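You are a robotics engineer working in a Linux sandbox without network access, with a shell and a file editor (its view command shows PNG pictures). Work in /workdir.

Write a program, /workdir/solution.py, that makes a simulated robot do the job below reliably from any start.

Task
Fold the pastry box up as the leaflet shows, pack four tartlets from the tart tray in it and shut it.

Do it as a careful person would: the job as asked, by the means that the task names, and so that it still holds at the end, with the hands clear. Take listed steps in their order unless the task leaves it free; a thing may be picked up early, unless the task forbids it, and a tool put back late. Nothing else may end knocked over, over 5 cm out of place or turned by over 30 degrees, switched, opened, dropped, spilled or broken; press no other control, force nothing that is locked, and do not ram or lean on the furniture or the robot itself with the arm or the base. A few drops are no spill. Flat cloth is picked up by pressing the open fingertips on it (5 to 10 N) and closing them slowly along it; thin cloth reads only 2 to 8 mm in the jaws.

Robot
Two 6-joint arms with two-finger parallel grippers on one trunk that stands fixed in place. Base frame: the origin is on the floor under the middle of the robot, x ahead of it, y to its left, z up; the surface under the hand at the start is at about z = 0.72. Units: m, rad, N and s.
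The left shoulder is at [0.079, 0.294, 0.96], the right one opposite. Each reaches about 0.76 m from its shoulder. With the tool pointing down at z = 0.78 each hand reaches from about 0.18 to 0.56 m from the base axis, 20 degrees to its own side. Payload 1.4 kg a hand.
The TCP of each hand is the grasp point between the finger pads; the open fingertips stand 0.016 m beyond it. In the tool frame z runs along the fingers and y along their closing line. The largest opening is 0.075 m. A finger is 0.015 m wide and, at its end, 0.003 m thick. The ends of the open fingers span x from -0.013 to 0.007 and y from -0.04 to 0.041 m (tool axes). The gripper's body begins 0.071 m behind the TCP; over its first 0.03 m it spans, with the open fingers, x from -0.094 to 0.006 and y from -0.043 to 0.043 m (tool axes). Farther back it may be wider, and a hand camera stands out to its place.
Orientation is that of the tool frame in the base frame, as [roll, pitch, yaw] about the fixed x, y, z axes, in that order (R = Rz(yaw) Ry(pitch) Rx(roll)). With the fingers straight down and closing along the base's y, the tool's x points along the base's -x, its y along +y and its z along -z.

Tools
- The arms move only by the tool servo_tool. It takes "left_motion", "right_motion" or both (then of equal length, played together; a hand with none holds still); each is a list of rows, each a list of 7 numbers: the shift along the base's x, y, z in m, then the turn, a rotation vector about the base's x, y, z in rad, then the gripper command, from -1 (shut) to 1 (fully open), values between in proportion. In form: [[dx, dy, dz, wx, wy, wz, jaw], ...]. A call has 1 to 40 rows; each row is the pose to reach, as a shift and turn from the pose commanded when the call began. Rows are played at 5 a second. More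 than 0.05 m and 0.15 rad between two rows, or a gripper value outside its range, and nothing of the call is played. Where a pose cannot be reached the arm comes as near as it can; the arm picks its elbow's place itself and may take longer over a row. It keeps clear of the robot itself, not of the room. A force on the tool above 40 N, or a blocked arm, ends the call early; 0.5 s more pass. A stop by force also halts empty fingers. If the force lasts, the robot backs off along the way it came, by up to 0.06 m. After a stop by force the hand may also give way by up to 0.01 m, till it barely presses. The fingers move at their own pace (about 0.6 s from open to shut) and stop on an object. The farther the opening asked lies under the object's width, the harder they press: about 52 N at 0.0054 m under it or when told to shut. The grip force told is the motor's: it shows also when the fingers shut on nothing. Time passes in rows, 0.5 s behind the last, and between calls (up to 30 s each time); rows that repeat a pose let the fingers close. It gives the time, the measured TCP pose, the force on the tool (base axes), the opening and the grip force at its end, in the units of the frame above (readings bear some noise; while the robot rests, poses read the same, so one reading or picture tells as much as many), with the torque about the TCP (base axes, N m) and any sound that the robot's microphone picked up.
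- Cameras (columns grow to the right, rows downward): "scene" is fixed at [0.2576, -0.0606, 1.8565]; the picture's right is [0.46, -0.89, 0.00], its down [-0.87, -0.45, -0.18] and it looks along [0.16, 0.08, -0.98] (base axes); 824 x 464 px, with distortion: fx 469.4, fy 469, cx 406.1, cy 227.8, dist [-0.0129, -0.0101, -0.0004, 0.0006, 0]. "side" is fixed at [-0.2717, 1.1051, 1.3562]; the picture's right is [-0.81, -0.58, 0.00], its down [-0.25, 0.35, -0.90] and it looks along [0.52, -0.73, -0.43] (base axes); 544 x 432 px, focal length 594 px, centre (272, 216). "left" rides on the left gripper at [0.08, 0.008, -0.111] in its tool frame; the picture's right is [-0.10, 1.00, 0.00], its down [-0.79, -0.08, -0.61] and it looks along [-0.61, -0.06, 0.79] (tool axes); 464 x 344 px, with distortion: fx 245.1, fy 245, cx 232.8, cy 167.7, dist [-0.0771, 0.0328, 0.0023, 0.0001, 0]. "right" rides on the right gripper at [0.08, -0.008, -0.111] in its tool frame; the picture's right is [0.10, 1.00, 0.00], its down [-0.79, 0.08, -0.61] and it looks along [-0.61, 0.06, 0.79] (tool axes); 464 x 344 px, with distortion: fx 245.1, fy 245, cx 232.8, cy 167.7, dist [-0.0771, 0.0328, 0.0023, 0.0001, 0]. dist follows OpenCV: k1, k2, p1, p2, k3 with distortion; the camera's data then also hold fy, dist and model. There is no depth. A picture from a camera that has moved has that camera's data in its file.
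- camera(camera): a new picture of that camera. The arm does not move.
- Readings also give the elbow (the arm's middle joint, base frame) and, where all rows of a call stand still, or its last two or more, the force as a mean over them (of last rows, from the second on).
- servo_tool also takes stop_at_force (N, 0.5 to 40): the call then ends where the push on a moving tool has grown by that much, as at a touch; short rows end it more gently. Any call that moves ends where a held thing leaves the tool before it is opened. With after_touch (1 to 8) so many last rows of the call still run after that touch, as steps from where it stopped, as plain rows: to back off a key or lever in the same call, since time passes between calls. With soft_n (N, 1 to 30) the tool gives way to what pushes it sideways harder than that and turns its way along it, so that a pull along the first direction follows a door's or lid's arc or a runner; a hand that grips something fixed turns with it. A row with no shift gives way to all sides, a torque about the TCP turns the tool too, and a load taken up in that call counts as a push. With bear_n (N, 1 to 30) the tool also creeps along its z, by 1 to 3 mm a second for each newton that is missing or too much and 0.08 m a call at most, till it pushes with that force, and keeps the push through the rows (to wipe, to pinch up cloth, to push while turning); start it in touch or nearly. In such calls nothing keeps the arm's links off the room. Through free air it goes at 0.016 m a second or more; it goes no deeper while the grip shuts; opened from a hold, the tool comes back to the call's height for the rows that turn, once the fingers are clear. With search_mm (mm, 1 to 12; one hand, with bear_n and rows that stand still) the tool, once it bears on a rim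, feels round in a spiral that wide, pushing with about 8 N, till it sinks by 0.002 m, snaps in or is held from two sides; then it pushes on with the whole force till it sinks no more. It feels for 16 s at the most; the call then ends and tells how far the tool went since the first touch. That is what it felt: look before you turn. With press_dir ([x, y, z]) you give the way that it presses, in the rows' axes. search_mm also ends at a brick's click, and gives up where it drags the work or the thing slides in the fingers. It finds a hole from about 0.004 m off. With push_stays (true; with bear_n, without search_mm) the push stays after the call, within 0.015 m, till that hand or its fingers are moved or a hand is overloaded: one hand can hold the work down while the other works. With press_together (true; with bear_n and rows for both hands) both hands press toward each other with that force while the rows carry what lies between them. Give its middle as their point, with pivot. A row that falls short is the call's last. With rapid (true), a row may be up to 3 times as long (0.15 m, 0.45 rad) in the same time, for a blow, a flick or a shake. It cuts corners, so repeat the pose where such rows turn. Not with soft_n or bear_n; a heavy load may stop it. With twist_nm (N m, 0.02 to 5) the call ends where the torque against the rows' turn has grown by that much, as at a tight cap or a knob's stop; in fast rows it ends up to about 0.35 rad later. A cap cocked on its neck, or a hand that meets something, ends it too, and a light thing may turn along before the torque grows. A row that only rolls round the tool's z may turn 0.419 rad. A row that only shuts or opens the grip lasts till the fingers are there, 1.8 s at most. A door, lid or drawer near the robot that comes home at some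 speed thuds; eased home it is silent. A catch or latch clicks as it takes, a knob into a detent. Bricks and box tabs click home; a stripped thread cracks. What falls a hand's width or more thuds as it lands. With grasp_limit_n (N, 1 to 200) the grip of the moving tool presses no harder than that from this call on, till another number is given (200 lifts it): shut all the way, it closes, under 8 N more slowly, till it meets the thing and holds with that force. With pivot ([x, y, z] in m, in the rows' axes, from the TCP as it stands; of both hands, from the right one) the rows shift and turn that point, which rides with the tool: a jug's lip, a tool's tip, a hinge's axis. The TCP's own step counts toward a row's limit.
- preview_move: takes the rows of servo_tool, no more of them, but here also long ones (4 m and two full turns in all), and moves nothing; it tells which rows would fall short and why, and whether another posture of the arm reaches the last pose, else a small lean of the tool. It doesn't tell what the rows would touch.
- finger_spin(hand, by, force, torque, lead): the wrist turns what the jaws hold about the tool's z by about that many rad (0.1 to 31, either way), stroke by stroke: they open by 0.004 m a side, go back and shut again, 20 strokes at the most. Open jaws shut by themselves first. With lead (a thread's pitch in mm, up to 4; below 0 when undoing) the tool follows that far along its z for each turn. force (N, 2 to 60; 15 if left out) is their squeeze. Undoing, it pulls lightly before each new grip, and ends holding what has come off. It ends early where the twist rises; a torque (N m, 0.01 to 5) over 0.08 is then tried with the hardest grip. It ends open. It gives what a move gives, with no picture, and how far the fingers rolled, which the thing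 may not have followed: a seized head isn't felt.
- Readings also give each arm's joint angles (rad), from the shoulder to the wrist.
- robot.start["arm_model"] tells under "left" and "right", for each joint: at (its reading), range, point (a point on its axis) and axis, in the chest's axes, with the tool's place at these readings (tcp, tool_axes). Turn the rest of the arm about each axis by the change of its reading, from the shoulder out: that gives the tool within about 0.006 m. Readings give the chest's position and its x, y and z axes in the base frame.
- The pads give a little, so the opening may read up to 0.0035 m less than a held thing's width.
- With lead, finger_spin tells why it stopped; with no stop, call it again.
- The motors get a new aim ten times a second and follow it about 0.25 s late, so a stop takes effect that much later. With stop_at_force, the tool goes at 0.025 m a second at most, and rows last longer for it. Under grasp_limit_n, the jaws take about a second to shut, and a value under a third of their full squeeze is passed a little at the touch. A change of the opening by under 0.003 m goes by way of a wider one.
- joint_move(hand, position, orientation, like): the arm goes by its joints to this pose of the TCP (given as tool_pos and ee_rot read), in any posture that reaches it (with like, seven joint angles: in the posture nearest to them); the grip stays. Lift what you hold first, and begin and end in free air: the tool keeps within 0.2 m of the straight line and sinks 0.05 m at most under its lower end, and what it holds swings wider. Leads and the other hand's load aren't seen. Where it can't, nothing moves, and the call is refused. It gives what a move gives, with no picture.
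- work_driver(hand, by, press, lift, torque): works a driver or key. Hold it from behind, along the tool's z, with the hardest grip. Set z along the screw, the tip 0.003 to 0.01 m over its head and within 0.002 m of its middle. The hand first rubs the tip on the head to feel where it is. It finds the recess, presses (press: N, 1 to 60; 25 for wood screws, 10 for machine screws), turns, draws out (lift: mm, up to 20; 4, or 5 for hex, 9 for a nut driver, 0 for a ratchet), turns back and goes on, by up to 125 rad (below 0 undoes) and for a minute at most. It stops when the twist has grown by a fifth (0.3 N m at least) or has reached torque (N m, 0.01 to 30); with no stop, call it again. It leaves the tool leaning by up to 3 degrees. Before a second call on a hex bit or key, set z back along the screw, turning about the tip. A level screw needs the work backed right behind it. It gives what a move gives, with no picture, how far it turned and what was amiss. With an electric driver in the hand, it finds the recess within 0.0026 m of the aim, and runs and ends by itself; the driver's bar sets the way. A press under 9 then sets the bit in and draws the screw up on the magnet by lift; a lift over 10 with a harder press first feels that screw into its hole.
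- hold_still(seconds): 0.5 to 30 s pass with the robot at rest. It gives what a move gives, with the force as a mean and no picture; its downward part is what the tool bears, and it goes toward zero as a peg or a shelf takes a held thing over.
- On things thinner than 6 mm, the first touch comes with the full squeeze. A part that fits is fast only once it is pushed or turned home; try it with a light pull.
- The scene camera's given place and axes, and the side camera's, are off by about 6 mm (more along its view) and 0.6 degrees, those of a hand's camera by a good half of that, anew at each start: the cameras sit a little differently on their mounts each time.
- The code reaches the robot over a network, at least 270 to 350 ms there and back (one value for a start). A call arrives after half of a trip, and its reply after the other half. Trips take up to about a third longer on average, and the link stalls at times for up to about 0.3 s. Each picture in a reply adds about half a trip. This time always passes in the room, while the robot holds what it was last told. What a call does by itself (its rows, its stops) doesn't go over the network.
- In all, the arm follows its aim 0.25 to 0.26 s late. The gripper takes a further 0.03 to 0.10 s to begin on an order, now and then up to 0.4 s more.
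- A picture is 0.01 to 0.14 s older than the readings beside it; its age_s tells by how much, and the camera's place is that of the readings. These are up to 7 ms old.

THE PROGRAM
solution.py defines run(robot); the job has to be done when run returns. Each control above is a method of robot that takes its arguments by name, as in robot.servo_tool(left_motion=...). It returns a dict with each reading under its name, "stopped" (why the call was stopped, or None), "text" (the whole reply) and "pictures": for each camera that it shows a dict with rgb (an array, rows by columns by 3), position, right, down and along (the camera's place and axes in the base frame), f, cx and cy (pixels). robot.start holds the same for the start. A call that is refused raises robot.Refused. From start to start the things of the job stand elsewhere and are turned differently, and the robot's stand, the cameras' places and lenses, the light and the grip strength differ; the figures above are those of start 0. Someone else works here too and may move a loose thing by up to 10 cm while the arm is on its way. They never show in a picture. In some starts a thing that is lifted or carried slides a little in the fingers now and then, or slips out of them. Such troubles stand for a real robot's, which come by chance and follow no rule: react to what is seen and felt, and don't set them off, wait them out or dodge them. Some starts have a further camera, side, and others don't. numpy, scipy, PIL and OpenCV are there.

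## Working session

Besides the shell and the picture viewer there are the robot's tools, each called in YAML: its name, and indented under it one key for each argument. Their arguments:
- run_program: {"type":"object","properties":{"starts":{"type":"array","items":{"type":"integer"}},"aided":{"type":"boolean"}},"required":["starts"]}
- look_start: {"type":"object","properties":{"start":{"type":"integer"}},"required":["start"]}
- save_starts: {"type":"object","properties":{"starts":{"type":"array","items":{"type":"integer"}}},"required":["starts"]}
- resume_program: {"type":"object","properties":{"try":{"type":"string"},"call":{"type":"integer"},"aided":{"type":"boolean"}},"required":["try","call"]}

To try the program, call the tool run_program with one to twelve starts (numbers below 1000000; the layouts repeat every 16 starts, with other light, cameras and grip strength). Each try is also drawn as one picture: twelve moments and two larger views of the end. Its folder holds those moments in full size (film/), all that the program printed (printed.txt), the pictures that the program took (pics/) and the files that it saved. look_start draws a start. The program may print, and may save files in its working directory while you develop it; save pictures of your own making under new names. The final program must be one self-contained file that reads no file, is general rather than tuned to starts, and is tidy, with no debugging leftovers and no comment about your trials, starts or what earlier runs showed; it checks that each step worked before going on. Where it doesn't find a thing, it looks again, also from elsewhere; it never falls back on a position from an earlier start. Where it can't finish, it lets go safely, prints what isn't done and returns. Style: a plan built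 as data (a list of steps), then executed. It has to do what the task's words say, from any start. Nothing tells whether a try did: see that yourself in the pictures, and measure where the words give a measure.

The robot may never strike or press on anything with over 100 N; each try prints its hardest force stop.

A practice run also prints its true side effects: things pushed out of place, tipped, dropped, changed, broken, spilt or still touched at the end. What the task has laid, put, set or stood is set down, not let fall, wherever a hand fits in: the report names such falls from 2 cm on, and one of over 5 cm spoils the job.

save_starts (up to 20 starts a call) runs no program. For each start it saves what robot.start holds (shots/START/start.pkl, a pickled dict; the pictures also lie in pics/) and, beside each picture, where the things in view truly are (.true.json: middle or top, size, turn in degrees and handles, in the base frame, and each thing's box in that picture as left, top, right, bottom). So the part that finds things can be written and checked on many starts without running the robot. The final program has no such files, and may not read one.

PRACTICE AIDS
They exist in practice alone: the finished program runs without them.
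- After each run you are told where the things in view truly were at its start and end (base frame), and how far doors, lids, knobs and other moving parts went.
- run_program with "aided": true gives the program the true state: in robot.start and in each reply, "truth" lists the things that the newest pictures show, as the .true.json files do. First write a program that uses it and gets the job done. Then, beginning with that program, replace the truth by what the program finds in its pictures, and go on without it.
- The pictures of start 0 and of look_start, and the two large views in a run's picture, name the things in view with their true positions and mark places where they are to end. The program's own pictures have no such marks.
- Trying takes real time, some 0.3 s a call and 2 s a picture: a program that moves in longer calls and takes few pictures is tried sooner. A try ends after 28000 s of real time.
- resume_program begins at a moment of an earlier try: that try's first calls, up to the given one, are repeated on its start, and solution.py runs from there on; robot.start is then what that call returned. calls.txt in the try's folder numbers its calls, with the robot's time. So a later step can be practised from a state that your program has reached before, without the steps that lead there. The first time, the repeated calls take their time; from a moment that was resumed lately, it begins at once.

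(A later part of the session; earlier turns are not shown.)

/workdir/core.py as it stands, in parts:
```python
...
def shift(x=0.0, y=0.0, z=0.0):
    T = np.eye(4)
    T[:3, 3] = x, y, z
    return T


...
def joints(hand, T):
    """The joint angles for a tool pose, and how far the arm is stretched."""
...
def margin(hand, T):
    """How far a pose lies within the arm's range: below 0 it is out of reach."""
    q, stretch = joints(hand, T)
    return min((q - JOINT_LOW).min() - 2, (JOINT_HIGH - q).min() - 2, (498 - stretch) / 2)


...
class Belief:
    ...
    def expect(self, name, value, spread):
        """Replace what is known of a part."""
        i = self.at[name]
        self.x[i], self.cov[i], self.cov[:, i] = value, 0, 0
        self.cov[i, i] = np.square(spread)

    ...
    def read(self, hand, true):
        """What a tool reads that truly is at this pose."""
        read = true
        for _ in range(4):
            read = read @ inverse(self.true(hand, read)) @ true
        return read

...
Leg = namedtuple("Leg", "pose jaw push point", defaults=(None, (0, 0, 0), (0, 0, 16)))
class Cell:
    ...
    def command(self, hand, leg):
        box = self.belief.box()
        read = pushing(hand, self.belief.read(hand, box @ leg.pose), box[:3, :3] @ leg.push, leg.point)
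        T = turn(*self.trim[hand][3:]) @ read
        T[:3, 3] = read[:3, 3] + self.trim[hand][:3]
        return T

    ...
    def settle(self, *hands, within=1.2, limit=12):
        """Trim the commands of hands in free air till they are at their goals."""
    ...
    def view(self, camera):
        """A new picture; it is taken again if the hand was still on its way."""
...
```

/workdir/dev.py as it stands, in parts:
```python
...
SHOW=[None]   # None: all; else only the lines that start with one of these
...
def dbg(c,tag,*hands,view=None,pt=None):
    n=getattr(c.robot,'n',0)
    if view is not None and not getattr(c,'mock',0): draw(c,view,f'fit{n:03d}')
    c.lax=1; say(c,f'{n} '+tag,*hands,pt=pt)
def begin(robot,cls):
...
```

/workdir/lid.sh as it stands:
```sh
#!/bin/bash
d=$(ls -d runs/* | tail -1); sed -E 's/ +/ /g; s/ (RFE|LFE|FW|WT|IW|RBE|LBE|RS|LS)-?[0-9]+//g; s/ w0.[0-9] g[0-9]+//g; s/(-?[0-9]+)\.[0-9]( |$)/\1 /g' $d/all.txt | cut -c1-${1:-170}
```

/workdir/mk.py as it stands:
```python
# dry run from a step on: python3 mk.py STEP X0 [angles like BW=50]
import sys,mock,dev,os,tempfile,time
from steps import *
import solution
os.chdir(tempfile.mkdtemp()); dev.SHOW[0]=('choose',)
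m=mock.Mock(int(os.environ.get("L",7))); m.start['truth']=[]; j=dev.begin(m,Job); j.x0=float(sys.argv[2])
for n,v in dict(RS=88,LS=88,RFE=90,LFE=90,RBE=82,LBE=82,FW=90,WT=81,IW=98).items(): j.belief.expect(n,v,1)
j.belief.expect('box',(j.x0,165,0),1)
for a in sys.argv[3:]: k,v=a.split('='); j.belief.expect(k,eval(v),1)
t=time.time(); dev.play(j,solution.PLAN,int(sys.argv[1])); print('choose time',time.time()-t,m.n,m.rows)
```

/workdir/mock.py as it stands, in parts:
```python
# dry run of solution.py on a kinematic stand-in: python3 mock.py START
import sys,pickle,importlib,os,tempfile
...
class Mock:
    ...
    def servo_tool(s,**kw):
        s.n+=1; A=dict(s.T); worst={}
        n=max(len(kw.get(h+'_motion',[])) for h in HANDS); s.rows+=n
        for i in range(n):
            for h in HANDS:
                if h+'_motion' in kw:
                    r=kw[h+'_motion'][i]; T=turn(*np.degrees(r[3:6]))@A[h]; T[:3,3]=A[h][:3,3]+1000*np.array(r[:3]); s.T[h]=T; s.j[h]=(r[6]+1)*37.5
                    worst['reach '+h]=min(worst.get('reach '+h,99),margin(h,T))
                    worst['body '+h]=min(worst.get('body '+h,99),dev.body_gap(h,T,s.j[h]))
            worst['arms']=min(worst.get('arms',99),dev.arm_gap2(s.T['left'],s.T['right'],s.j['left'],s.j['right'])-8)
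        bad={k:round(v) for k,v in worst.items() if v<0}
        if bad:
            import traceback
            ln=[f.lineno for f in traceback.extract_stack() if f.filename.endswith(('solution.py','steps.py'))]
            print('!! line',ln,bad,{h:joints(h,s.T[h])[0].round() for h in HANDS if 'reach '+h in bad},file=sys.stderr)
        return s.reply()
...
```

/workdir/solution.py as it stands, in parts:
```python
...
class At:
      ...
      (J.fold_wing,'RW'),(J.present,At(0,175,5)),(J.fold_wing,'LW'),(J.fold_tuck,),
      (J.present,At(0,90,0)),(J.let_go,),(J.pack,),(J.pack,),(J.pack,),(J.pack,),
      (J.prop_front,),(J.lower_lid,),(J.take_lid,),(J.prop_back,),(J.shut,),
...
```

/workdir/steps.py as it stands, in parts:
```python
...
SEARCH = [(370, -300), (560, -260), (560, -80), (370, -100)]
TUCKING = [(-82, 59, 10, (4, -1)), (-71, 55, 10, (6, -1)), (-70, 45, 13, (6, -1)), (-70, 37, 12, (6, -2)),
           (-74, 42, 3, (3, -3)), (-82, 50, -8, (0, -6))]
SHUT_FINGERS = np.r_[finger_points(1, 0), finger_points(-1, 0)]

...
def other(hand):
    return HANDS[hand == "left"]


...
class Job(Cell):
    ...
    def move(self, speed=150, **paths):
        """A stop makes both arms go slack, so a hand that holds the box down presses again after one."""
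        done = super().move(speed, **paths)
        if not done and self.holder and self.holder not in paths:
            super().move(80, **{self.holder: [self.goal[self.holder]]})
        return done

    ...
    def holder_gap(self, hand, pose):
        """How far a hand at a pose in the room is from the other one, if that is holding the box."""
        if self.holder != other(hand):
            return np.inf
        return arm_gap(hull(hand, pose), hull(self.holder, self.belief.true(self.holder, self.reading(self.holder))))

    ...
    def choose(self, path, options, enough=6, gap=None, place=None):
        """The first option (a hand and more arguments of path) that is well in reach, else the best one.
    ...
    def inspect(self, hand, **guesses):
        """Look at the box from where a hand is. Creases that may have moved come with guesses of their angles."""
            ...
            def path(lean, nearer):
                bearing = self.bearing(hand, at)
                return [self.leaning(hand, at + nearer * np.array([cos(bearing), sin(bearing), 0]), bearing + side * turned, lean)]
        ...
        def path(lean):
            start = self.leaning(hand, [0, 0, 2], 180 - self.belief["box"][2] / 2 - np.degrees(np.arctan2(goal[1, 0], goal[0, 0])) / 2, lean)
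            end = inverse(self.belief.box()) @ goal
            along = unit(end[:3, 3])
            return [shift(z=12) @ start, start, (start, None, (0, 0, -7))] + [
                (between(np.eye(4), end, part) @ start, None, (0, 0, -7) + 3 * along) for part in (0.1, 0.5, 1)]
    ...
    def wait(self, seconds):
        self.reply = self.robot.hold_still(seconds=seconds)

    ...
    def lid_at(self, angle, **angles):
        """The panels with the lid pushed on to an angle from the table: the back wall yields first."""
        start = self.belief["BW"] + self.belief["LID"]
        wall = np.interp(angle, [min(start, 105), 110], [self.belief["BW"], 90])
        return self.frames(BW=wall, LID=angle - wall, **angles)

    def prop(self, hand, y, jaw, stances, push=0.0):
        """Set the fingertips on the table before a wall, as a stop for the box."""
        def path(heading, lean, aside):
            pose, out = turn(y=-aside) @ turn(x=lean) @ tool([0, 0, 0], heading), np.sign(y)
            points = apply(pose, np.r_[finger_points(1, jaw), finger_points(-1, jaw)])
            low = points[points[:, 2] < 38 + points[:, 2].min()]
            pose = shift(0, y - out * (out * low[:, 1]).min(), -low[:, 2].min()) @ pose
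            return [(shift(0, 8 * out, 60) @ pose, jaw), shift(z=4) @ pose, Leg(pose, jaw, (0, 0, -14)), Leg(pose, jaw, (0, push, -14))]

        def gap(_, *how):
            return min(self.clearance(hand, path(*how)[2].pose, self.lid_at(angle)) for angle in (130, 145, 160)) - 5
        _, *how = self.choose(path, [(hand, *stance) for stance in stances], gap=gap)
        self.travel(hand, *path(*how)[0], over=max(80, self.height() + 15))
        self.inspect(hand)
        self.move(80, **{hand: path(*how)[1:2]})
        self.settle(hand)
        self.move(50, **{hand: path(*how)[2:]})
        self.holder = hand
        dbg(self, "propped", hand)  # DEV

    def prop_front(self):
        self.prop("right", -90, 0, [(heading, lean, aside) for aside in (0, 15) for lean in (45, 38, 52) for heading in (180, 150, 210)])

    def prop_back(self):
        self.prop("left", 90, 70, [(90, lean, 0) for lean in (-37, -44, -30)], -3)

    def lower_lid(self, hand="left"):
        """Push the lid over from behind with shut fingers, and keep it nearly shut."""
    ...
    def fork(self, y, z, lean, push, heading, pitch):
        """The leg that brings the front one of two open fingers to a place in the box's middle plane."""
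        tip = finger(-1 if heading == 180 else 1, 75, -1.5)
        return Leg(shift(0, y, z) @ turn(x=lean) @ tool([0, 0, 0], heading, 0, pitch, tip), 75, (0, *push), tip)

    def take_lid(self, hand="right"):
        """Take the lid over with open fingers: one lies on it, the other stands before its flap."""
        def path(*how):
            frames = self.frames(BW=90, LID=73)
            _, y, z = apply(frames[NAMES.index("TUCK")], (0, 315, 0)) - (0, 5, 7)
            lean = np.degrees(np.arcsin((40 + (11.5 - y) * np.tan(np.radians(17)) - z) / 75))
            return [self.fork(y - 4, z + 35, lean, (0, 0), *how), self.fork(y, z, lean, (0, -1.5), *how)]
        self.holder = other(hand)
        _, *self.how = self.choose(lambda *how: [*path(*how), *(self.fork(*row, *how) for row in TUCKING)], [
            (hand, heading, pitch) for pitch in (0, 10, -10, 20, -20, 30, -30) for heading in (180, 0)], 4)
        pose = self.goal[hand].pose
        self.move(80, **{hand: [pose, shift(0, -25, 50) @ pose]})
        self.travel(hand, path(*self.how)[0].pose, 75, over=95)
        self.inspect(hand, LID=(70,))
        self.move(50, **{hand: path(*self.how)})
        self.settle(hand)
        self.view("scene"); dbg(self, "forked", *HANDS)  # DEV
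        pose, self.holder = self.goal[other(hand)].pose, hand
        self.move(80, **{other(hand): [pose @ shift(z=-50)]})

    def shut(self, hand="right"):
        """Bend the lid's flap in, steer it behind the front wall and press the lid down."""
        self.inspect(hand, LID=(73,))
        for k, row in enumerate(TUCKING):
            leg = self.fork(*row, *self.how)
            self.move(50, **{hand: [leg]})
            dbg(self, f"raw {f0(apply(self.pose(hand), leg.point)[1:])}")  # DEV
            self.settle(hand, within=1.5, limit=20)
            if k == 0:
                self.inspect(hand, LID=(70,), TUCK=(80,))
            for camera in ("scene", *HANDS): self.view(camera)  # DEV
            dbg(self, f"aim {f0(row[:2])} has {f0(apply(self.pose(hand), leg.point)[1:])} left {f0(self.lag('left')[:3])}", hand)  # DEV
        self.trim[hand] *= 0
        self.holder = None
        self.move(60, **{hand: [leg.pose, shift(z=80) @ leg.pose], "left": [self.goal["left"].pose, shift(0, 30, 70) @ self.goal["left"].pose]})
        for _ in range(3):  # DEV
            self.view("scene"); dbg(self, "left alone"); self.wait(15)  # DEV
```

```bash
cd /workdir; cat > t16.py <<'E'
import sys,mock,dev,os,tempfile,time
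from steps import *
import steps
os.chdir(tempfile.mkdtemp()); dev.SHOW[0]=('R',)
for box in [(385,80,0),(385,80,-12),(355,130,0),(355,190,0),(335,190,0),(335,190,-10),(355,190,10)]:
    m=mock.Mock(7); m.start['truth']=[]; j=dev.begin(m,Job)
    for n,v in dict(RS=88,LS=88,RFE=90,LFE=90,RBE=82,LBE=82,FW=90,WT=81,IW=98,BW=45,RW=90,LW=87,TUCK=57).items(): j.belief.expect(n,v,1)
    j.belief.expect('box',box,1)
    j.prop_front(); j.lower_lid(); j.holder='left'
    for heading,pitch in [(180,0),(180,10),(180,20),(180,30),(0,-20),(0,-30)]:
        out=[]
        for row in [(-96,59,9,(0,0))]+TUCKING[3::2]:
            leg=j.fork(*row,heading,pitch); pose,aim=j.belief.box()@leg.pose,j.command('right',leg)
            out.append('%3.0f %3.0f %3.0f'%(margin('right',pose),margin('right',aim),j.holder_gap('right',pose)))
        print('R',box,heading,pitch,' | '.join(out),joints('right',pose)[0].round())
E
python3 t16.py 2>&1 | grep ^R
```

```text
R (385, 80, 0) 180 0  24  23  41 |  22  20  19 |  -4  -4   7 [44. 72. 37. 77. 84. 45.]
R (385, 80, 0) 180 10  41  39  42 |  39  36  17 |  11  11   4 [47. 60. 59. 60. 77. 46.]
R (385, 80, 0) 180 20  58  56  43 |  55  52  17 |  26  25  -4 [50. 53. 74. 46. 70. 47.]
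R (385, 80, 0) 180 30  65  66  44 |  67  66  18 |  41  40   2 [53. 47. 86. 33. 62. 48.]
R (385, 80, 0) 0 -20 -11 -11  47 |  -9 -10  32 |  -8  -8  34 [  58.   46.   93.   36.   69. -124.]
R (385, 80, 0) 0 -30  -9  -9  49 |  -7  -8  35 |  -8  -7  31 [  61.   46.  101.   24.   60. -124.]
R (385, 80, -12) 180 0  35  33  44 |  32  29  22 |   0  -0  -3 [44. 68. 45. 74. 86. 56.]
R (385, 80, -12) 180 10  48  46  43 |  45  42  19 |  11  11   9 [47. 60. 60. 62. 77. 59.]
R (385, 80, -12) 180 20  58  58  43 |  56  53  17 |  22  21   2 [51. 54. 71. 53. 69. 61.]
R (385, 80, -12) 180 30  56  56  43 |  54  52  18 |  32  31  -3 [54. 51. 79. 44. 60. 62.]
R (385, 80, -12) 0 -20   4   4  46 |   6   5  30 |   7   7  22 [  60.   51.   85.   46.   69. -109.]
R (385, 80, -12) 0 -30   7   7  48 |   8   7  35 |   9   9  14 [  63.   51.   90.   38.   59. -107.]
R (355, 130, 0) 180 0  19  18  41 |  17  15  19 | -12 -12   6 [51. 84. 14. 89. 85. 51.]
R (355, 130, 0) 180 10  35  33  42 |  32  29  17 |   1   0   4 [53. 67. 45. 68. 77. 53.]
R (355, 130, 0) 180 20  49  47  43 |  46  42  17 |  13  13  -4 [56. 59. 62. 54. 69. 54.]
R (355, 130, 0) 180 30  62  60  44 |  58  54  18 |  26  25   2 [60. 53. 74. 43. 61. 55.]
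R (355, 130, 0) 0 -20  -4  -4  47 |  -2  -3  32 |  -1  -1  29 [  65.   53.   81.   44.   69. -117.]
R (355, 130, 0) 0 -30  -2  -2  49 |   0  -1  35 |  -0   0  27 [  68.   52.   88.   35.   59. -116.]
R (355, 190, 0) 180 0  -2  -3  44 |  -5  -6  22 | -36 -36   2 [54. 84. 14. 89. 85. 55.]
R (355, 190, 0) 180 10  12  10  43 |   8   7  19 | -24 -24   9 [57. 83. 14. 84. 77. 56.]
R (355, 190, 0) 180 20  25  23  43 |  21  18  17 | -13 -13   2 [60. 83. 14. 80. 69. 58.]
R (355, 190, 0) 180 30  36  34  43 |  32  29  18 |  -1  -2  -3 [63. 70. 42. 60. 60. 59.]
R (355, 190, 0) 0 -20   0   0  46 |   1   0  30 |   2   2  25 [  68.   67.   53.   59.   69. -114.]
R (355, 190, 0) 0 -30   2   2  48 |   3   2  35 |   3   4  18 [  70.   64.   63.   49.   59. -113.]
R (335, 190, 0) 180 0   4   3  44 |   1  -0  22 | -31 -31   2 [56. 84. 14. 89. 86. 56.]
R (335, 190, 0) 180 10  17  16  43 |  14  12  19 | -19 -19   9 [59. 83. 14. 85. 77. 58.]
R (335, 190, 0) 180 20  30  28  43 |  26  23  17 |  -8  -8   2 [62. 79. 23. 76. 69. 60.]
R (335, 190, 0) 180 30  41  39  43 |  36  33  18 |   2   2  -3 [65. 67. 48. 58. 60. 61.]
R (335, 190, 0) 0 -20   2   2  46 |   4   3  30 |   4   5  24 [  70.   65.   57.   58.   69. -112.]
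R (335, 190, 0) 0 -30   4   4  48 |   6   5  35 |   6   6  16 [  72.   63.   66.   49.   59. -110.]
R (335, 190, -10) 180 0  12  10  45 |   8   6  25 | -27 -27  -1 [56. 84. 14. 90. 87. 66.]
R (335, 190, -10) 180 10  21  20  44 |  17  15  21 | -19 -19   5 [59. 83. 14. 87. 78. 69.]
R (335, 190, -10) 180 20  29  28  43 |  25  23  18 | -12 -12   5 [62. 83. 14. 84. 69. 71.]
R (335, 190, -10) 180 30  36  34  43 |  31  28  17 |  -6  -6   2 [66. 75. 32. 73. 59. 73.]
R (335, 190, -10) 0 -20  15  15  45 |  16  14  28 |  -2  -2  19 [  71.   73.   42.   70.   69. -100.]
R (335, 190, -10) 0 -30  18  18  46 |  18  17  32 |   2   2   6 [ 73.  72.  48.  65.  59. -98.]
R (355, 190, 10) 180 0 -11 -11  41 | -13 -13  19 | -40 -40   9 [55. 84. 14. 88. 84. 45.]
R (355, 190, 10) 180 10   6   5  42 |   4   2  17 | -25 -25   4 [57. 83. 14. 82. 77. 46.]
R (355, 190, 10) 180 20  22  21  43 |  20  17  17 |  -9  -9  -4 [59. 83. 14. 76. 70. 47.]
R (355, 190, 10) 180 30  38  36  44 |  34  31  18 |   5   5   2 [62. 65. 52. 49. 62. 46.]
R (355, 190, 10) 0 -20 -12 -12  47 | -10 -11  32 | -10 -10  35 [  66.   61.   65.   49.   69. -126.]
R (355, 190, 10) 0 -30 -11 -11  49 |  -9 -10  35 | -10 -10  33 [  69.   58.   76.   36.   61. -126.]
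```

```bash
cd /workdir; python3 - <<'E'
s=open('steps.py').read()
s=s.replace('''        self.holder = other(hand)
        _, *self.how = self.choose(lambda *how: [*path(*how), *(self.fork(*row, *how) for row in TUCKING)], [
            (hand, heading, pitch) for pitch in (0, 10, -10, 20, -20, 30, -30) for heading in (180, 0)], 4)
''','''        self.holder = None
        _, *self.how = self.choose(lambda *how: [*path(*how), *(self.fork(*row, *how) for row in TUCKING)], [
            (hand, heading, pitch) for heading in (180, 0) for pitch in (0, 10, -10, 20, -20, 30, -30)], 4)
        self.holder = other(hand)
''')
open('steps.py','w').write(s)
s=open('solution.py').read()
s=s.replace("At(0,90,0)","At(0,80,0)")
open('solution.py','w').write(s)
E
for b in '(385,80,0)' '(355,130,0)'; do echo $b $(L=7 python3 mk.py 35 385 BW=45 RW=90 LW=87 TUCK=57 "box=$b" 2>&1 | grep -v "time" | cut -c7- | tr '\n' '|'); done
```

```text
(385,80,0) right 180 45 0 slack 7| left 180 0 slack 11| right 180 10 slack 10| left 90 -37 0 slack 20|
(355,130,0) right 180 45 0 slack 7| left 180 0 slack 5| right 180 20 slack 12| left 90 -37 0 slack 20|
```

resume_program:
  try: "078_start7"
  call: 344
  aided: true

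```text
start 7: the program ran to its end; ended at 1197 s after 190 calls; force stops 0; side effects: tart box lid is still touched; picture: runs/089_start7/film.png
truly, at the start (base frame, m): pastry box middle [0.352, -0.018, 0.721], turned -15.0 degrees; tartlet middle [0.374, -0.299, 0.733], turned 121.0 degrees; pastry box inside top [0.352, -0.016, 0.723], turned -15.0 degrees; tartlet middle [0.521, -0.337, 0.733], turned 75.0 degrees; tartlet middle [0.299, -0.287, 0.733], turned 144.0 degrees; tartlet middle [0.446, -0.326, 0.733], turned 98.0 degrees; pastry box left side middle [0.255, 0.008, 0.721], turned to 0.0 degrees (shut 90.0, open 0.0); pastry box left front ear middle [0.227, -0.094, 0.721], turned to 0.0 degrees (shut 90.0, open 0.0); tart tray middle [0.41, -0.312, 0.724], turned 75.0 degrees; pastry box front wall middle [0.324, -0.12, 0.721], turned to -0.0 degrees (shut 90.0, open 0.0); hopper lid middle [0.36, -0.507, 0.736], turned -90.0 degrees; pastry box wall top middle [0.318, -0.141, 0.721], turned to 0.0 degrees (shut 90.0, open 0.0); pastry box inner wall middle [0.313, -0.161, 0.721], turned to 0.0 degrees (shut 90.0, open 0.0); pastry box left back ear middle [0.283, 0.109, 0.721], turned to 0.0 degrees (shut 90.0, open 0.0); pastry box back wall middle [0.379, 0.084, 0.721], turned to -0.0 degrees (shut 90.0, open 0.0); pastry box right side middle [0.448, -0.044, 0.721], turned to 0.0 degrees (shut 90.0, open 0.0)
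truly, at the end (base frame, m): pastry box middle [0.37, 0.022, 0.721], turned 1.0 degrees; tartlet middle [0.404, 0.061, 0.732], turned 114.0 degrees; pastry box inside top [0.37, 0.024, 0.723], turned 1.0 degrees; tartlet middle [0.339, 0.058, 0.732], turned 127.0 degrees; tartlet middle [0.403, -0.009, 0.732], turned -105.0 degrees; tartlet middle [0.338, -0.009, 0.732], turned -168.0 degrees; pastry box lid flap middle [0.37, 0.001, 0.875], turned to 74.9 degrees (shut 90.0, open 0.0); pastry box lid middle [0.37, 0.066, 0.819], turned to 56.8 degrees (shut 90.0, open 0.0); pastry box right lid wing middle [0.447, 0.055, 0.812], turned to 89.0 degrees (shut 90.0, open 0.0); pastry box left lid wing middle [0.292, 0.053, 0.812], turned to 86.4 degrees (shut 90.0, open 0.0); pastry box back wall middle [0.369, 0.114, 0.739], turned to 73.7 degrees (shut 90.0, open 0.0); pastry box right back ear middle [0.43, 0.107, 0.74], turned to 88.1 degrees (shut 90.0, open 0.0); pastry box left back ear middle [0.308, 0.106, 0.74], turned to 87.8 degrees (shut 90.0, open 0.0); pastry box wall top middle [0.371, -0.061, 0.759], turned to 85.1 degrees (shut 90.0, open 0.0); pastry box inner wall middle [0.371, -0.057, 0.741], turned to 93.7 degrees (shut 90.0, open 0.0); pastry box right side middle [0.452, 0.023, 0.74], turned to 89.6 degrees (shut 90.0, open 0.0)
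truly, parts that move: pastry box left side turns from 90 (shut) to 0 (open) degrees: 0 at the start, -0.2 to 140.5 on the way, 88.5 at the end; pastry box left front ear turns from 90 (shut) to 0 (open) degrees: 0 at the start, -9.3 to 135.2 on the way, 89.4 at the end; pastry box front wall turns from 90 (shut) to 0 (open) degrees: -0 at the start, -0 to 90.7 on the way, 89.2 at the end; pastry box wall top turns from 90 (shut) to 0 (open) degrees: 0 at the start, 0 to 111.9 on the way, 85.1 at the end; pastry box inner wall turns from 90 (shut) to 0 (open) degrees: 0 at the start, 0 to 110.7 on the way, 93.7 at the end; pastry box left back ear turns from 90 (shut) to 0 (open) degrees: 0 at the start, -11.8 to 159.2 on the way, 87.8 at the end; pastry box back wall turns from 90 (shut) to 0 (open) degrees: -0 at the start, -1.4 to 90.7 on the way, 73.7 at the end; pastry box right side turns from 90 (shut) to 0 (open) degrees: 0 at the start, -0.3 to 146.2 on the way, 89.6 at the end
```

```bash
cd /workdir; ./lid.sh 200 | grep -v "tart \|around\|gripped\|over \|down \|left -\?[0-9]* -\?[0-9]* 12"
```

```text
resumed 078_start7/state_0344.pkl 0.0005
choose left 104 0 0 0 0 299 110 -1 slack 4
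346 see 0.70 d0 | box -1 -8 1 y-2 t0 LW86 TUCK-1 
351 clamped | l 1 247 142 F 1 0 0 w2 g52 | box -1 -8 1 y-3 t0 LW86 
352 turned | l 6 220 141 F 0 1 -1 w2 g52 | box -0 -7 1 y-4 t0 LID1 RW90 LW86 TUCK104 
356 held | l 0 223 139 F -0 -1 -0 w2 g52 | box -2 -7 1 y-3 t0 RW90 LW86 TUCK106 
357 back | l -7 236 146 F -0 -1 -1 w2 g52 | box -4 -4 2 y-1 t0 RW90 LW86 TUCK62 
 no truth for BW
359 see 0.93 d0 BW 39~1 | box -2 -3 1 y-0 t0 LW86 TUCK62 
== step 28 fold_tuck [] call 360 t854 | box -2 -3 1 y-0 t0 LW86 TUCK62 
367 holding | r -24 -76 25 F -1 1 11 w9 g22 | box -3 10 1 y0 t0 BW38 
== step 29 present [] call 368 t866 | box -3 10 1 y0 t0 BW38 
== step 30 let_go [] call 370 t871 | box -10 -24 1 y1 t0 BW40 
choose right 20 slack 25
372 see 0.92 d0 | box -0 -0 1 y-0 t0 BW40 
tartlets [] ['151 -387', '75 -374', '3 -345', '-72 -333']
choose 151 -387 33 37 20 0 -15 ['-8', '-7', '-5', '5', '6', '6', '6', '6', '6']
== step 31 pack [] call 389 t914 | box -0 -0 1 y-0 t0 BW40 RW90 
choose right 10 slack 16
391 see 0.89 d0 | box -1 1 1 y-0 t0 BW40 
tartlets ['45 53'] ['74 -372', '3 -344', '-74 -330']
choose 74 -372 -33 37 10 0 -30 ['5', '5', '6', '6', '6', '6', '6', '4', '1']
== step 32 pack [] call 410 t958 | box -1 1 1 y-0 t0 BW40 LW86 
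choose right 10 slack 16
412 see 0.88 d0 | box -1 1 1 y-0 t0 BW40 
tartlets ['45 53', '-21 50'] ['3 -343', '-73 -331']
choose 3 -343 33 -29 0 0 90 ['5', '4', '3', '3', '3', '2', '3', '3', '4']
== step 33 pack [] call 429 t999 | box -1 1 1 y-0 t0 BW40 
choose right 10 slack 16
431 see 0.92 d0 | box -1 1 1 y-0 t0 BW40 
tartlets ['46 52', '43 -16', '-20 49'] ['-73 -331']
choose -73 -331 -33 -29 0 0 0 ['6', '5', '4', '3', '3', '1', '-1', '-2', '-4']
== step 34 pack [] call 448 t1042 | box -1 1 1 y-0 t0 BW40 
choose right 180 45 0 slack 7
450 see 0.96 d0 | box -5 0 1 y-0 t0 BW40 
455 propped | r -3 -95 -2 F 1 -1 13 | box -5 0 1 y-0 t0 BW40 
== step 35 prop_front [] call 456 t1056 | box -5 0 1 y-0 t0 BW40 
choose left 180 0 slack 16
458 see 0.71 d1 | box -3 2 1 y1 t0 RW90 TUCK62 
463 pushed | l -0 19 63 F -1 -0 1 | r -0 -94 -2 F -1 -0 14 | box -4 -2 1 y-0 t0 BW91 LID72 RW90 LW86 TUCK62 
== step 36 lower_lid [] call 464 t1074 | box -4 -2 1 y-0 t0 BW91 LID72 RW90 LW86 TUCK62 
choose right 180 0 slack 8
467 see 0.96 d0 | box -3 1 1 y-1 t0 BW91 LID72 RW90 LW86 TUCK62 
472 forked | l -0 22 63 F -0 0 -0 | r -1 -58 66 F -2 -0 1 w74 | box -3 1 1 y-1 t0 BW90 LID73 RW89 LW86 TUCK62 
== step 37 take_lid [] call 474 t1089 | box -3 1 1 y-1 t0 BW90 LID73 RW89 TUCK62 
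choose left 90 -37 0 slack 20
476 see 0.94 d2 | box -3 1 1 y-1 t0 BW90 LID73 TUCK62 
481 propped | l -4 99 3 F -4 4 15 w69 | box -3 1 1 y-1 t0 BW90 LID73 TUCK62 
== step 38 prop_back [] call 482 t1104 | box -3 1 1 y-1 t0 BW90 LID73 TUCK62 
483 see 0.90 d0 | box -3 1 1 y-1 t0 BW90 LID73 TUCK62 
484 raw -62 68 | box -2 2 1 y0 t0 BW83 LID68 RW89 LW86 TUCK73 
488 see 0.88 d0 | box -2 0 1 y0 t0 BW83 LID67 RW89 LW86 TUCK72 
491 aim -82 59 has -65 72 left 4 -1 -0 | r 2 -28 79 F -1 -3 8 w74 | box -2 0 1 y0 t0 BW83 LID67 RW89 LW86 TUCK72 
492 raw -58 74 | box -2 0 1 y0 t0 BW82 LID65 RW89 LW86 TUCK83 
498 aim -71 55 has -55 74 left 4 -1 -0 | r -0 -18 80 F -0 -5 8 w74 | box -3 -1 1 y-1 t0 BW80 LID66 RW89 LW86 TUCK88 
499 raw -52 65 | box -3 -1 1 y-1 t0 BW80 LID69 RW89 LW86 TUCK97 
505 aim -70 45 has -52 63 left 4 -1 -0 | r -0 -15 71 F 2 -4 8 w74 | box -3 -1 1 y-1 t0 BW80 LID70 RW89 LW86 TUCK100 
506 raw -50 61 | box -3 -1 1 y-1 t0 BW80 LID70 RW89 LW86 TUCK105 
512 aim -70 37 has -49 52 left 4 -1 -0 | r -1 -12 58 F 4 -3 7 w74 | box -4 0 1 y-1 t0 BW82 LID77 RW89 LW86 TUCK126 
513 raw -49 65 | box -4 0 1 y-1 t0 BW82 LID71 RW89 LW86 TUCK126 
519 aim -74 42 has -48 69 left 3 -1 -0 | r -2 -11 70 F -0 -5 15 w75 | box -4 0 1 y-1 t0 BW81 LID70 RW89 LW86 TUCK126 
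520 raw -46 83 | box -4 -1 1 y-1 t0 BW81 LID64 RW89 LW86 TUCK126 
526 aim -82 50 has -44 90 left 3 -1 -0 | r -4 -7 84 F -1 -3 24 w75 | box -4 -2 1 y-1 t0 BW79 LID63 RW89 LW86 TUCK126 
528 left alone | box -8 -30 1 y0 t0 BW74 LID57 RW89 LW86 TUCK75 
530 left alone | box -8 -30 1 y0 t0 BW74 LID57 RW89 LW86 TUCK75 
532 left alone | box -8 -30 1 y0 t0 BW74 LID57 RW89 LW86 TUCK75 
== step 39 shut [] call 534 t1196 | box -8 -31 1 y0 t0 BW74 LID57 RW89 LW86 TUCK75 
```

View /workdir/runs/089_start7/film.png

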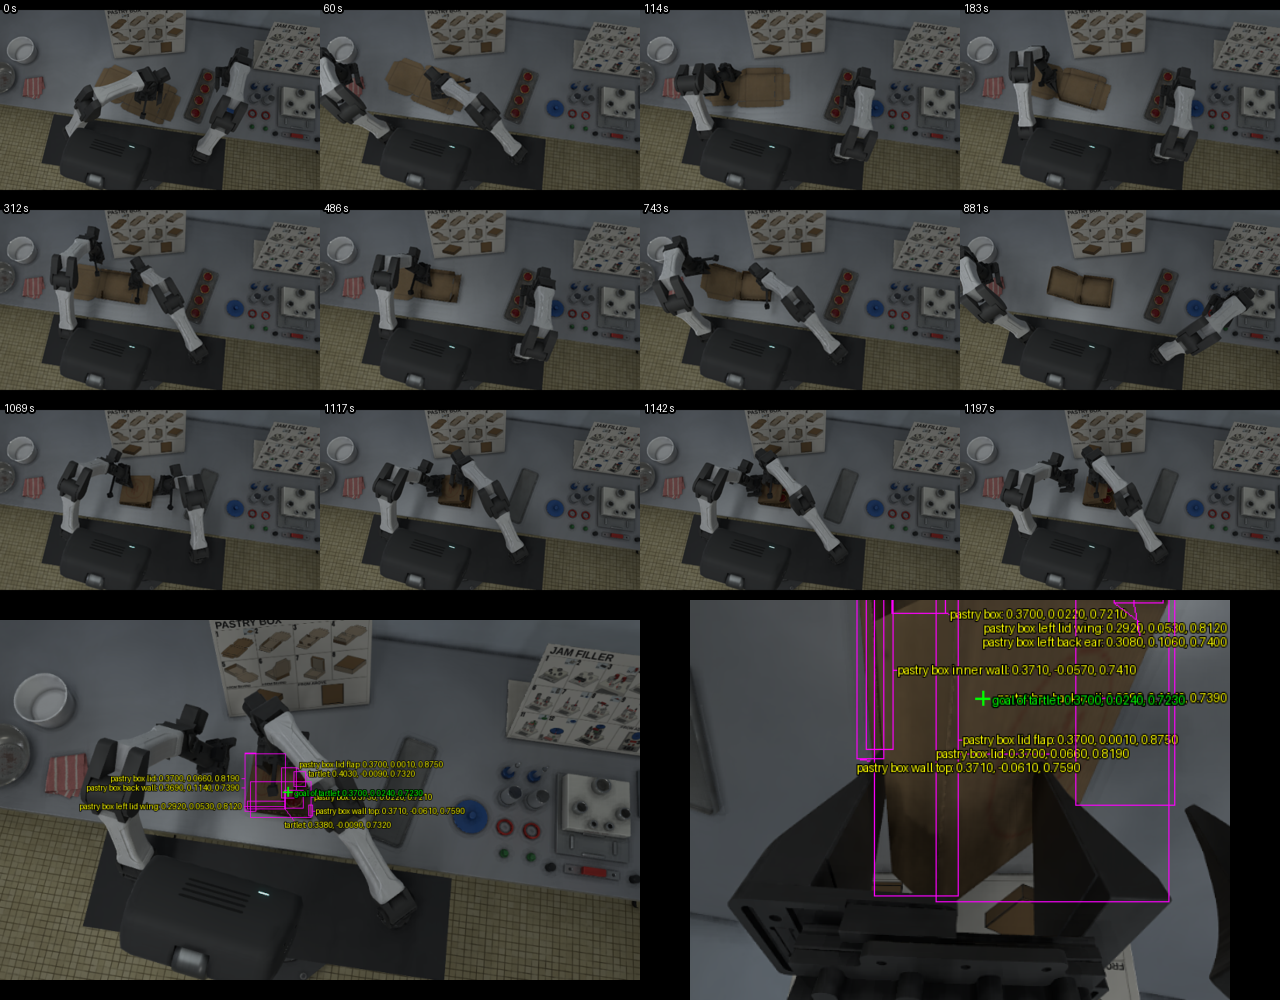

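```bash
cd /workdir; cat trip.py; ls runs/089_start7/pics | grep png | tail -32 | tr '\n' ' '
```

```text
# trip.py RUN first count [step]: scene + hand pictures in rows
import cv2,numpy as np,glob,sys
d=glob.glob(f'runs/{int(sys.argv[1]):03d}_*')[0]
fs=sorted(glob.glob(d+'/pics/*.png'))
tri=[fs[i:i+3] for i in range(len(fs)-2) if 'scene' in fs[i] and 'left' in fs[i+1] and 'right' in fs[i+2]]
rows=[]
for k in map(int,sys.argv[2:]):
    s,l,r=(cv2.imread(f) for f in tri[k]); g=lambda i:(255*np.clip(i/np.percentile(i,99.5),0,1)**0.75).astype(np.uint8)
    rows.append(np.hstack([cv2.resize(g(s[70:290,170:450]),(438,344),interpolation=cv2.INTER_CUBIC),g(l),g(r)]))
cv2.imwrite('v/a.png',np.vstack(rows)); print(len(tri))
487_right.png 489_right.png 499_right.png 502_right.png 510_left.png 516_scene.png 520_right.png 525_scene.png 529_left.png 536_right.png 541_right.png 542_scene.png 543_left.png 544_right.png 549_scene.png 550_left.png 551_right.png 556_scene.png 557_left.png 558_right.png 563_scene.png 564_left.png 565_right.png 570_scene.png 571_left.png 572_right.png 577_scene.png 578_left.png 579_right.png 581_scene.png 583_scene.png 585_scene.png 
```

```bash
cd /workdir; python3 trip.py 89 0 3
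```

```text
7
```

View /workdir/v/a.png

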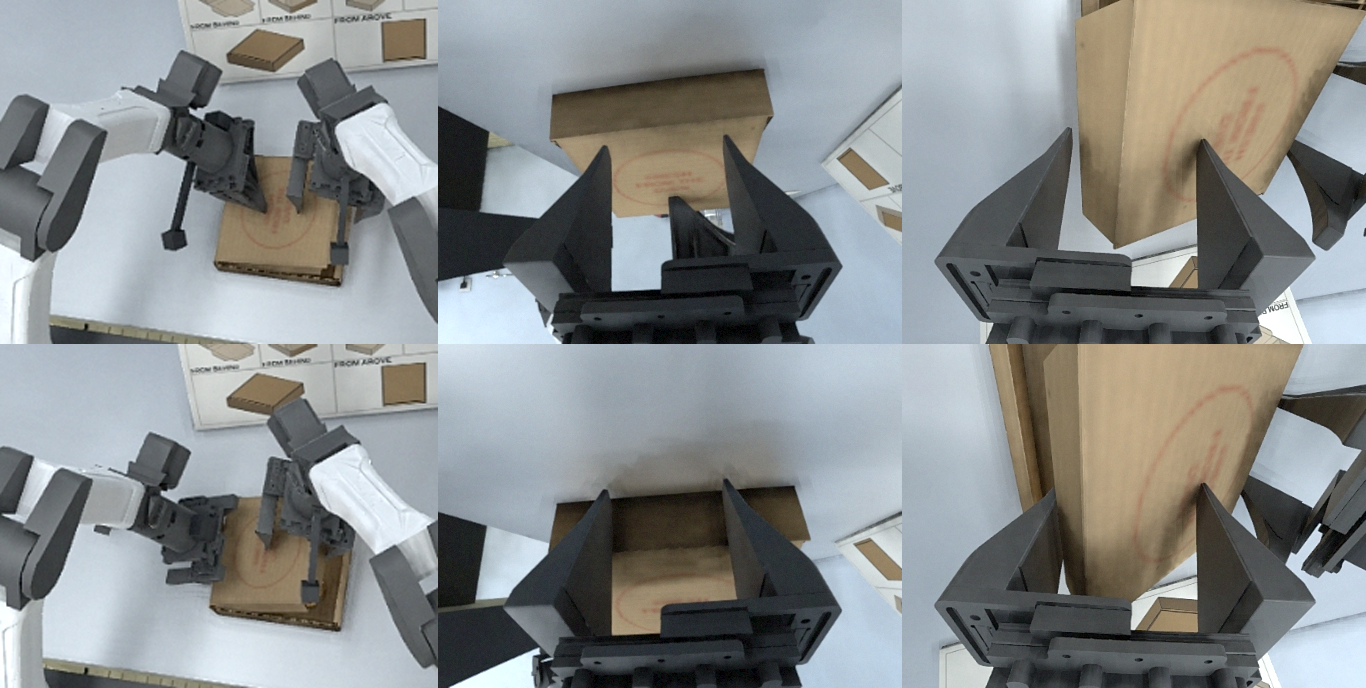

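```bash
cd /workdir; python3 - <<'E'
s=open('steps.py').read()
s=s.replace('''            return [(shift(0, 8 * out, 60) @ pose, jaw), shift(z=4) @ pose, Leg(pose, jaw, (0, 0, -14)), Leg(pose, jaw, (0, push, -14))]''',
'''            return [(shift(0, 12 * out, 60) @ pose, jaw), shift(0, 9 * out, 6) @ pose, Leg(shift(z=4) @ pose, jaw, (0, push / 2, 0)),
                    Leg(pose, jaw, (0, push / 2, -14)), Leg(pose, jaw, (0, push, -14))]''')
s=s.replace("path(*how)[2].pose, self.lid_at(angle))","path(*how)[3].pose, self.lid_at(angle))")
s=s.replace('''        self.move(80, **{hand: path(*how)[1:2]})
        self.settle(hand)
        self.move(50, **{hand: path(*how)[2:]})
        self.holder = hand
        dbg(self, "propped"''','''        self.move(80, **{hand: path(*how)[1:3]})
        self.settle(hand)
        self.move(50, **{hand: path(*how)[3:]})
        self.holder = hand
        dbg(self, "propped"''')
s=s.replace('''self.prop("left", 90, 70, [(90, lean, 0) for lean in (-37, -44, -30)], -3)''','''self.prop("left", 82, 70, [(90, -26, 0)], -3)''')
a=s.index("TUCKING = "); b=s.index("SHUT_FINGERS =")
s=s[:a]+'''TUCKING = [(-82, 57, 10, (2, -1)), (-73, 53, 11, (4, -1)), (-72, 45, 12, (4, -1)), (-72, 37, 12, (4, -2)),
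           (-76, 42, 3, (2, -3)), (-82, 50, -8, (0, -6))]
'''+s[b:]
s=s.replace('''            self.settle(hand, within=1.5, limit=20)
            if k == 0:
                self.inspect(hand, LID=(70,), TUCK=(80,))
''','''            self.settle(hand, within=1.5, limit=20 if k < 5 else 6)
''')
s=s.replace('''        for _ in range(3):  # DEV
            self.view("scene"); dbg(self, "left alone"); self.wait(15)  # DEV''','''        for _ in range(2):  # DEV
            self.view("scene"); dbg(self, "left alone"); self.wait(10)  # DEV''')
open('steps.py','w').write(s)
E
for b in '(385,80,0)' '(355,130,0)'; do echo $b $(L=7 python3 mk.py 35 385 BW=45 RW=90 LW=87 TUCK=57 "box=$b" 2>&1 | grep -v "time" | cut -c1- | tr '\n' '|'); done
```

```text
(385,80,0) !! line [791, 61] {'arms': -1} {}|choose right 180 45 0 slack 7|choose left 180 0 slack 11|choose right 180 10 slack 10|choose left 90 -26 0 slack 8|
(355,130,0) !! line [791, 61] {'arms': -1} {}|choose right 180 45 0 slack 7|choose left 180 0 slack 5|choose right 180 20 slack 12|choose left 90 -26 0 slack 8|
```

resume_program:
  try: "089_start7"
  call: 448
  aided: true

```text
start 7: the program ran to its end; ended at 1165 s after 78 calls; force stops 0; side effects: tart box lid is still touched; picture: runs/090_start7/film.png
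truly, at the start (base frame, m): pastry box middle [0.352, -0.018, 0.721], turned -15.0 degrees; tartlet middle [0.374, -0.299, 0.733], turned 121.0 degrees; pastry box inside top [0.352, -0.016, 0.723], turned -15.0 degrees; tartlet middle [0.521, -0.337, 0.733], turned 75.0 degrees; tartlet middle [0.299, -0.287, 0.733], turned 144.0 degrees; tartlet middle [0.446, -0.326, 0.733], turned 98.0 degrees; pastry box left side middle [0.255, 0.008, 0.721], turned to 0.0 degrees (shut 90.0, open 0.0); pastry box left front ear middle [0.227, -0.094, 0.721], turned to 0.0 degrees (shut 90.0, open 0.0); tart tray middle [0.41, -0.312, 0.724], turned 75.0 degrees; pastry box front wall middle [0.324, -0.12, 0.721], turned to -0.0 degrees (shut 90.0, open 0.0); hopper lid middle [0.36, -0.507, 0.736], turned -90.0 degrees; pastry box wall top middle [0.318, -0.141, 0.721], turned to 0.0 degrees (shut 90.0, open 0.0); pastry box inner wall middle [0.313, -0.161, 0.721], turned to 0.0 degrees (shut 90.0, open 0.0); pastry box left back ear middle [0.283, 0.109, 0.721], turned to 0.0 degrees (shut 90.0, open 0.0); pastry box back wall middle [0.379, 0.084, 0.721], turned to -0.0 degrees (shut 90.0, open 0.0); pastry box right side middle [0.448, -0.044, 0.721], turned to 0.0 degrees (shut 90.0, open 0.0)
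truly, at the end (base frame, m): pastry box middle [0.373, 0.045, 0.721], turned 0.0 degrees; tartlet middle [0.407, 0.084, 0.732], turned 114.0 degrees; pastry box inside top [0.373, 0.046, 0.723], turned 0.0 degrees; tartlet middle [0.342, 0.08, 0.732], turned 127.0 degrees; tartlet middle [0.405, 0.014, 0.732], turned -105.0 degrees; tartlet middle [0.34, 0.014, 0.732], turned -168.0 degrees; pastry box lid flap middle [0.373, -0.001, 0.852], turned to 65.4 degrees (shut 90.0, open 0.0); pastry box back wall middle [0.372, 0.136, 0.74], turned to 76.1 degrees (shut 90.0, open 0.0); pastry box lid middle [0.373, 0.076, 0.808], turned to 65.6 degrees (shut 90.0, open 0.0); pastry box left back ear middle [0.311, 0.128, 0.74], turned to 88.0 degrees (shut 90.0, open 0.0); pastry box wall top middle [0.373, -0.039, 0.759], turned to 85.1 degrees (shut 90.0, open 0.0); pastry box left lid wing middle [0.295, 0.065, 0.799], turned to 86.4 degrees (shut 90.0, open 0.0); pastry box inner wall middle [0.373, -0.035, 0.741], turned to 93.7 degrees (shut 90.0, open 0.0); pastry box front wall middle [0.373, -0.042, 0.74], turned to 89.2 degrees (shut 90.0, open 0.0); pastry box right side middle [0.454, 0.045, 0.74], turned to 89.7 degrees (shut 90.0, open 0.0); pastry box left side middle [0.291, 0.044, 0.74], turned to 88.4 degrees (shut 90.0, open 0.0)
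truly, parts that move: pastry box left side turns from 90 (shut) to 0 (open) degrees: 0 at the start, 0 to 88.6 on the way, 88.4 at the end; pastry box left front ear turns from 90 (shut) to 0 (open) degrees: 0 at the start, 0 to 90 on the way, 89.4 at the end; pastry box front wall turns from 90 (shut) to 0 (open) degrees: -0 at the start, -0 to 90.7 on the way, 89.2 at the end; pastry box wall top turns from 90 (shut) to 0 (open) degrees: 0 at the start, 0 to 85.1 on the way, 85.1 at the end; pastry box inner wall turns from 90 (shut) to 0 (open) degrees: 0 at the start, 0 to 96.1 on the way, 93.7 at the end; pastry box left back ear turns from 90 (shut) to 0 (open) degrees: 0 at the start, 0 to 90 on the way, 88 at the end; pastry box back wall turns from 90 (shut) to 0 (open) degrees: -0 at the start, -0 to 90.7 on the way, 76.1 at the end; pastry box right side turns from 90 (shut) to 0 (open) degrees: 0 at the start, 0 to 89.9 on the way, 89.7 at the end
```

```bash
cd /workdir; ./lid.sh 200
```

```text
resumed 089_start7/state_0448.pkl 0.0008
choose right 180 45 0 slack 7
450 see 0.95 d1 | box -5 0 1 y-0 t0 BW40 
453 propped | r 0 -96 -2 F -2 -1 16 | box -5 0 1 y-0 t0 BW40 
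== step 35 prop_front [] call 454 t1054 | box -5 0 1 y-0 t0 BW40 
choose left 180 0 slack 16
456 see 0.67 d0 | box -3 2 1 y1 t0 RW90 LW86 TUCK62 
461 pushed | l -1 20 63 F 1 -1 0 | r 2 -95 -2 F -1 -1 15 | box -5 -3 1 y-0 t0 BW91 LID72 RW90 LW86 TUCK62 
== step 36 lower_lid [] call 462 t1074 | box -5 -3 1 y-0 t0 BW91 LID72 RW90 LW86 TUCK62 
choose right 180 0 slack 8
465 see 0.96 d0 | box -4 -0 1 y-1 t0 BW91 LID72 LW86 TUCK62 
467 forked | l -0 24 63 F -0 0 0 | r -1 -59 66 F 2 1 1 w74 | box -4 -0 1 y-1 t0 BW90 LID73 LW86 TUCK62 
== step 37 take_lid [] call 469 t1085 | box -4 -0 1 y-1 t0 BW90 LID73 LW86 TUCK62 
choose left 90 -26 0 slack 8
471 see 0.95 d3 | box -3 1 1 y-1 t0 BW90 LID73 LW86 TUCK62 
476 propped | l 0 95 2 F -3 3 19 w69 | box -3 -5 1 y0 t0 BW91 LID72 LW86 TUCK62 
== step 38 prop_back [] call 477 t1099 | box -3 -5 1 y0 t0 BW91 LID72 LW86 TUCK62 
478 see 0.87 d0 | box -3 -2 1 y-0 t0 BW91 LID72 LW86 TUCK62 
479 raw -85 62 | box -3 -2 1 y-0 t0 BW90 LID70 LW86 TUCK69 
485 aim -82 57 has -84 60 left -1 -2 0 | r -2 -46 66 F 1 -7 7 w74 | box -3 -2 1 y-0 t0 BW90 LID71 LW86 TUCK71 
486 raw -65 47 | box -3 -1 1 y-1 t0 BW90 LID75 LW86 TUCK115 
492 aim -73 53 has -71 54 left -1 -2 0 | r -0 -33 61 F -4 -3 -0 w74 | box -3 -1 1 y-1 t0 BW90 LID71 LW86 TUCK104 
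493 raw -70 52 | box -3 -1 1 y-1 t0 BW90 LID71 LW86 TUCK104 
499 aim -72 45 has -71 47 left -1 -2 0 | r -0 -34 55 F 1 -3 4 w74 | box -3 -1 1 y-1 t0 BW90 LID74 LW86 TUCK104 
500 raw -73 35 | box -3 -1 1 y-1 t0 BW90 LID82 LW86 TUCK107 
506 aim -72 37 has -72 35 left -1 -2 0 | r -0 -35 42 F 1 -3 2 w74 | box -3 -1 1 y-1 t0 BW90 LID83 LW86 TUCK107 
507 raw -74 51 | box -3 -1 1 y-1 t0 BW90 LID78 LW86 TUCK107 
513 aim -76 42 has -74 51 left -1 -2 0 | r -1 -36 52 F 0 -5 11 w74 | box -3 -1 1 y-1 t0 BW90 LID78 LW86 TUCK107 
514 raw -72 70 | box -3 -1 1 y-1 t0 BW90 LID70 LW86 TUCK107 
520 aim -82 50 has -70 76 left -1 -2 0 | r -1 -32 71 F -1 -6 16 w74 | box -3 -1 1 y-1 t0 BW90 LID69 LW86 TUCK107 
522 left alone | box -3 -2 1 y-1 t0 BW77 LID66 LW86 TUCK66 
524 left alone | box -3 -2 1 y-1 t0 BW76 LID66 LW86 TUCK65 
== step 39 shut [] call 526 t1164 | box -3 -2 1 y-1 t0 BW76 LID66 LW86 TUCK65 
```

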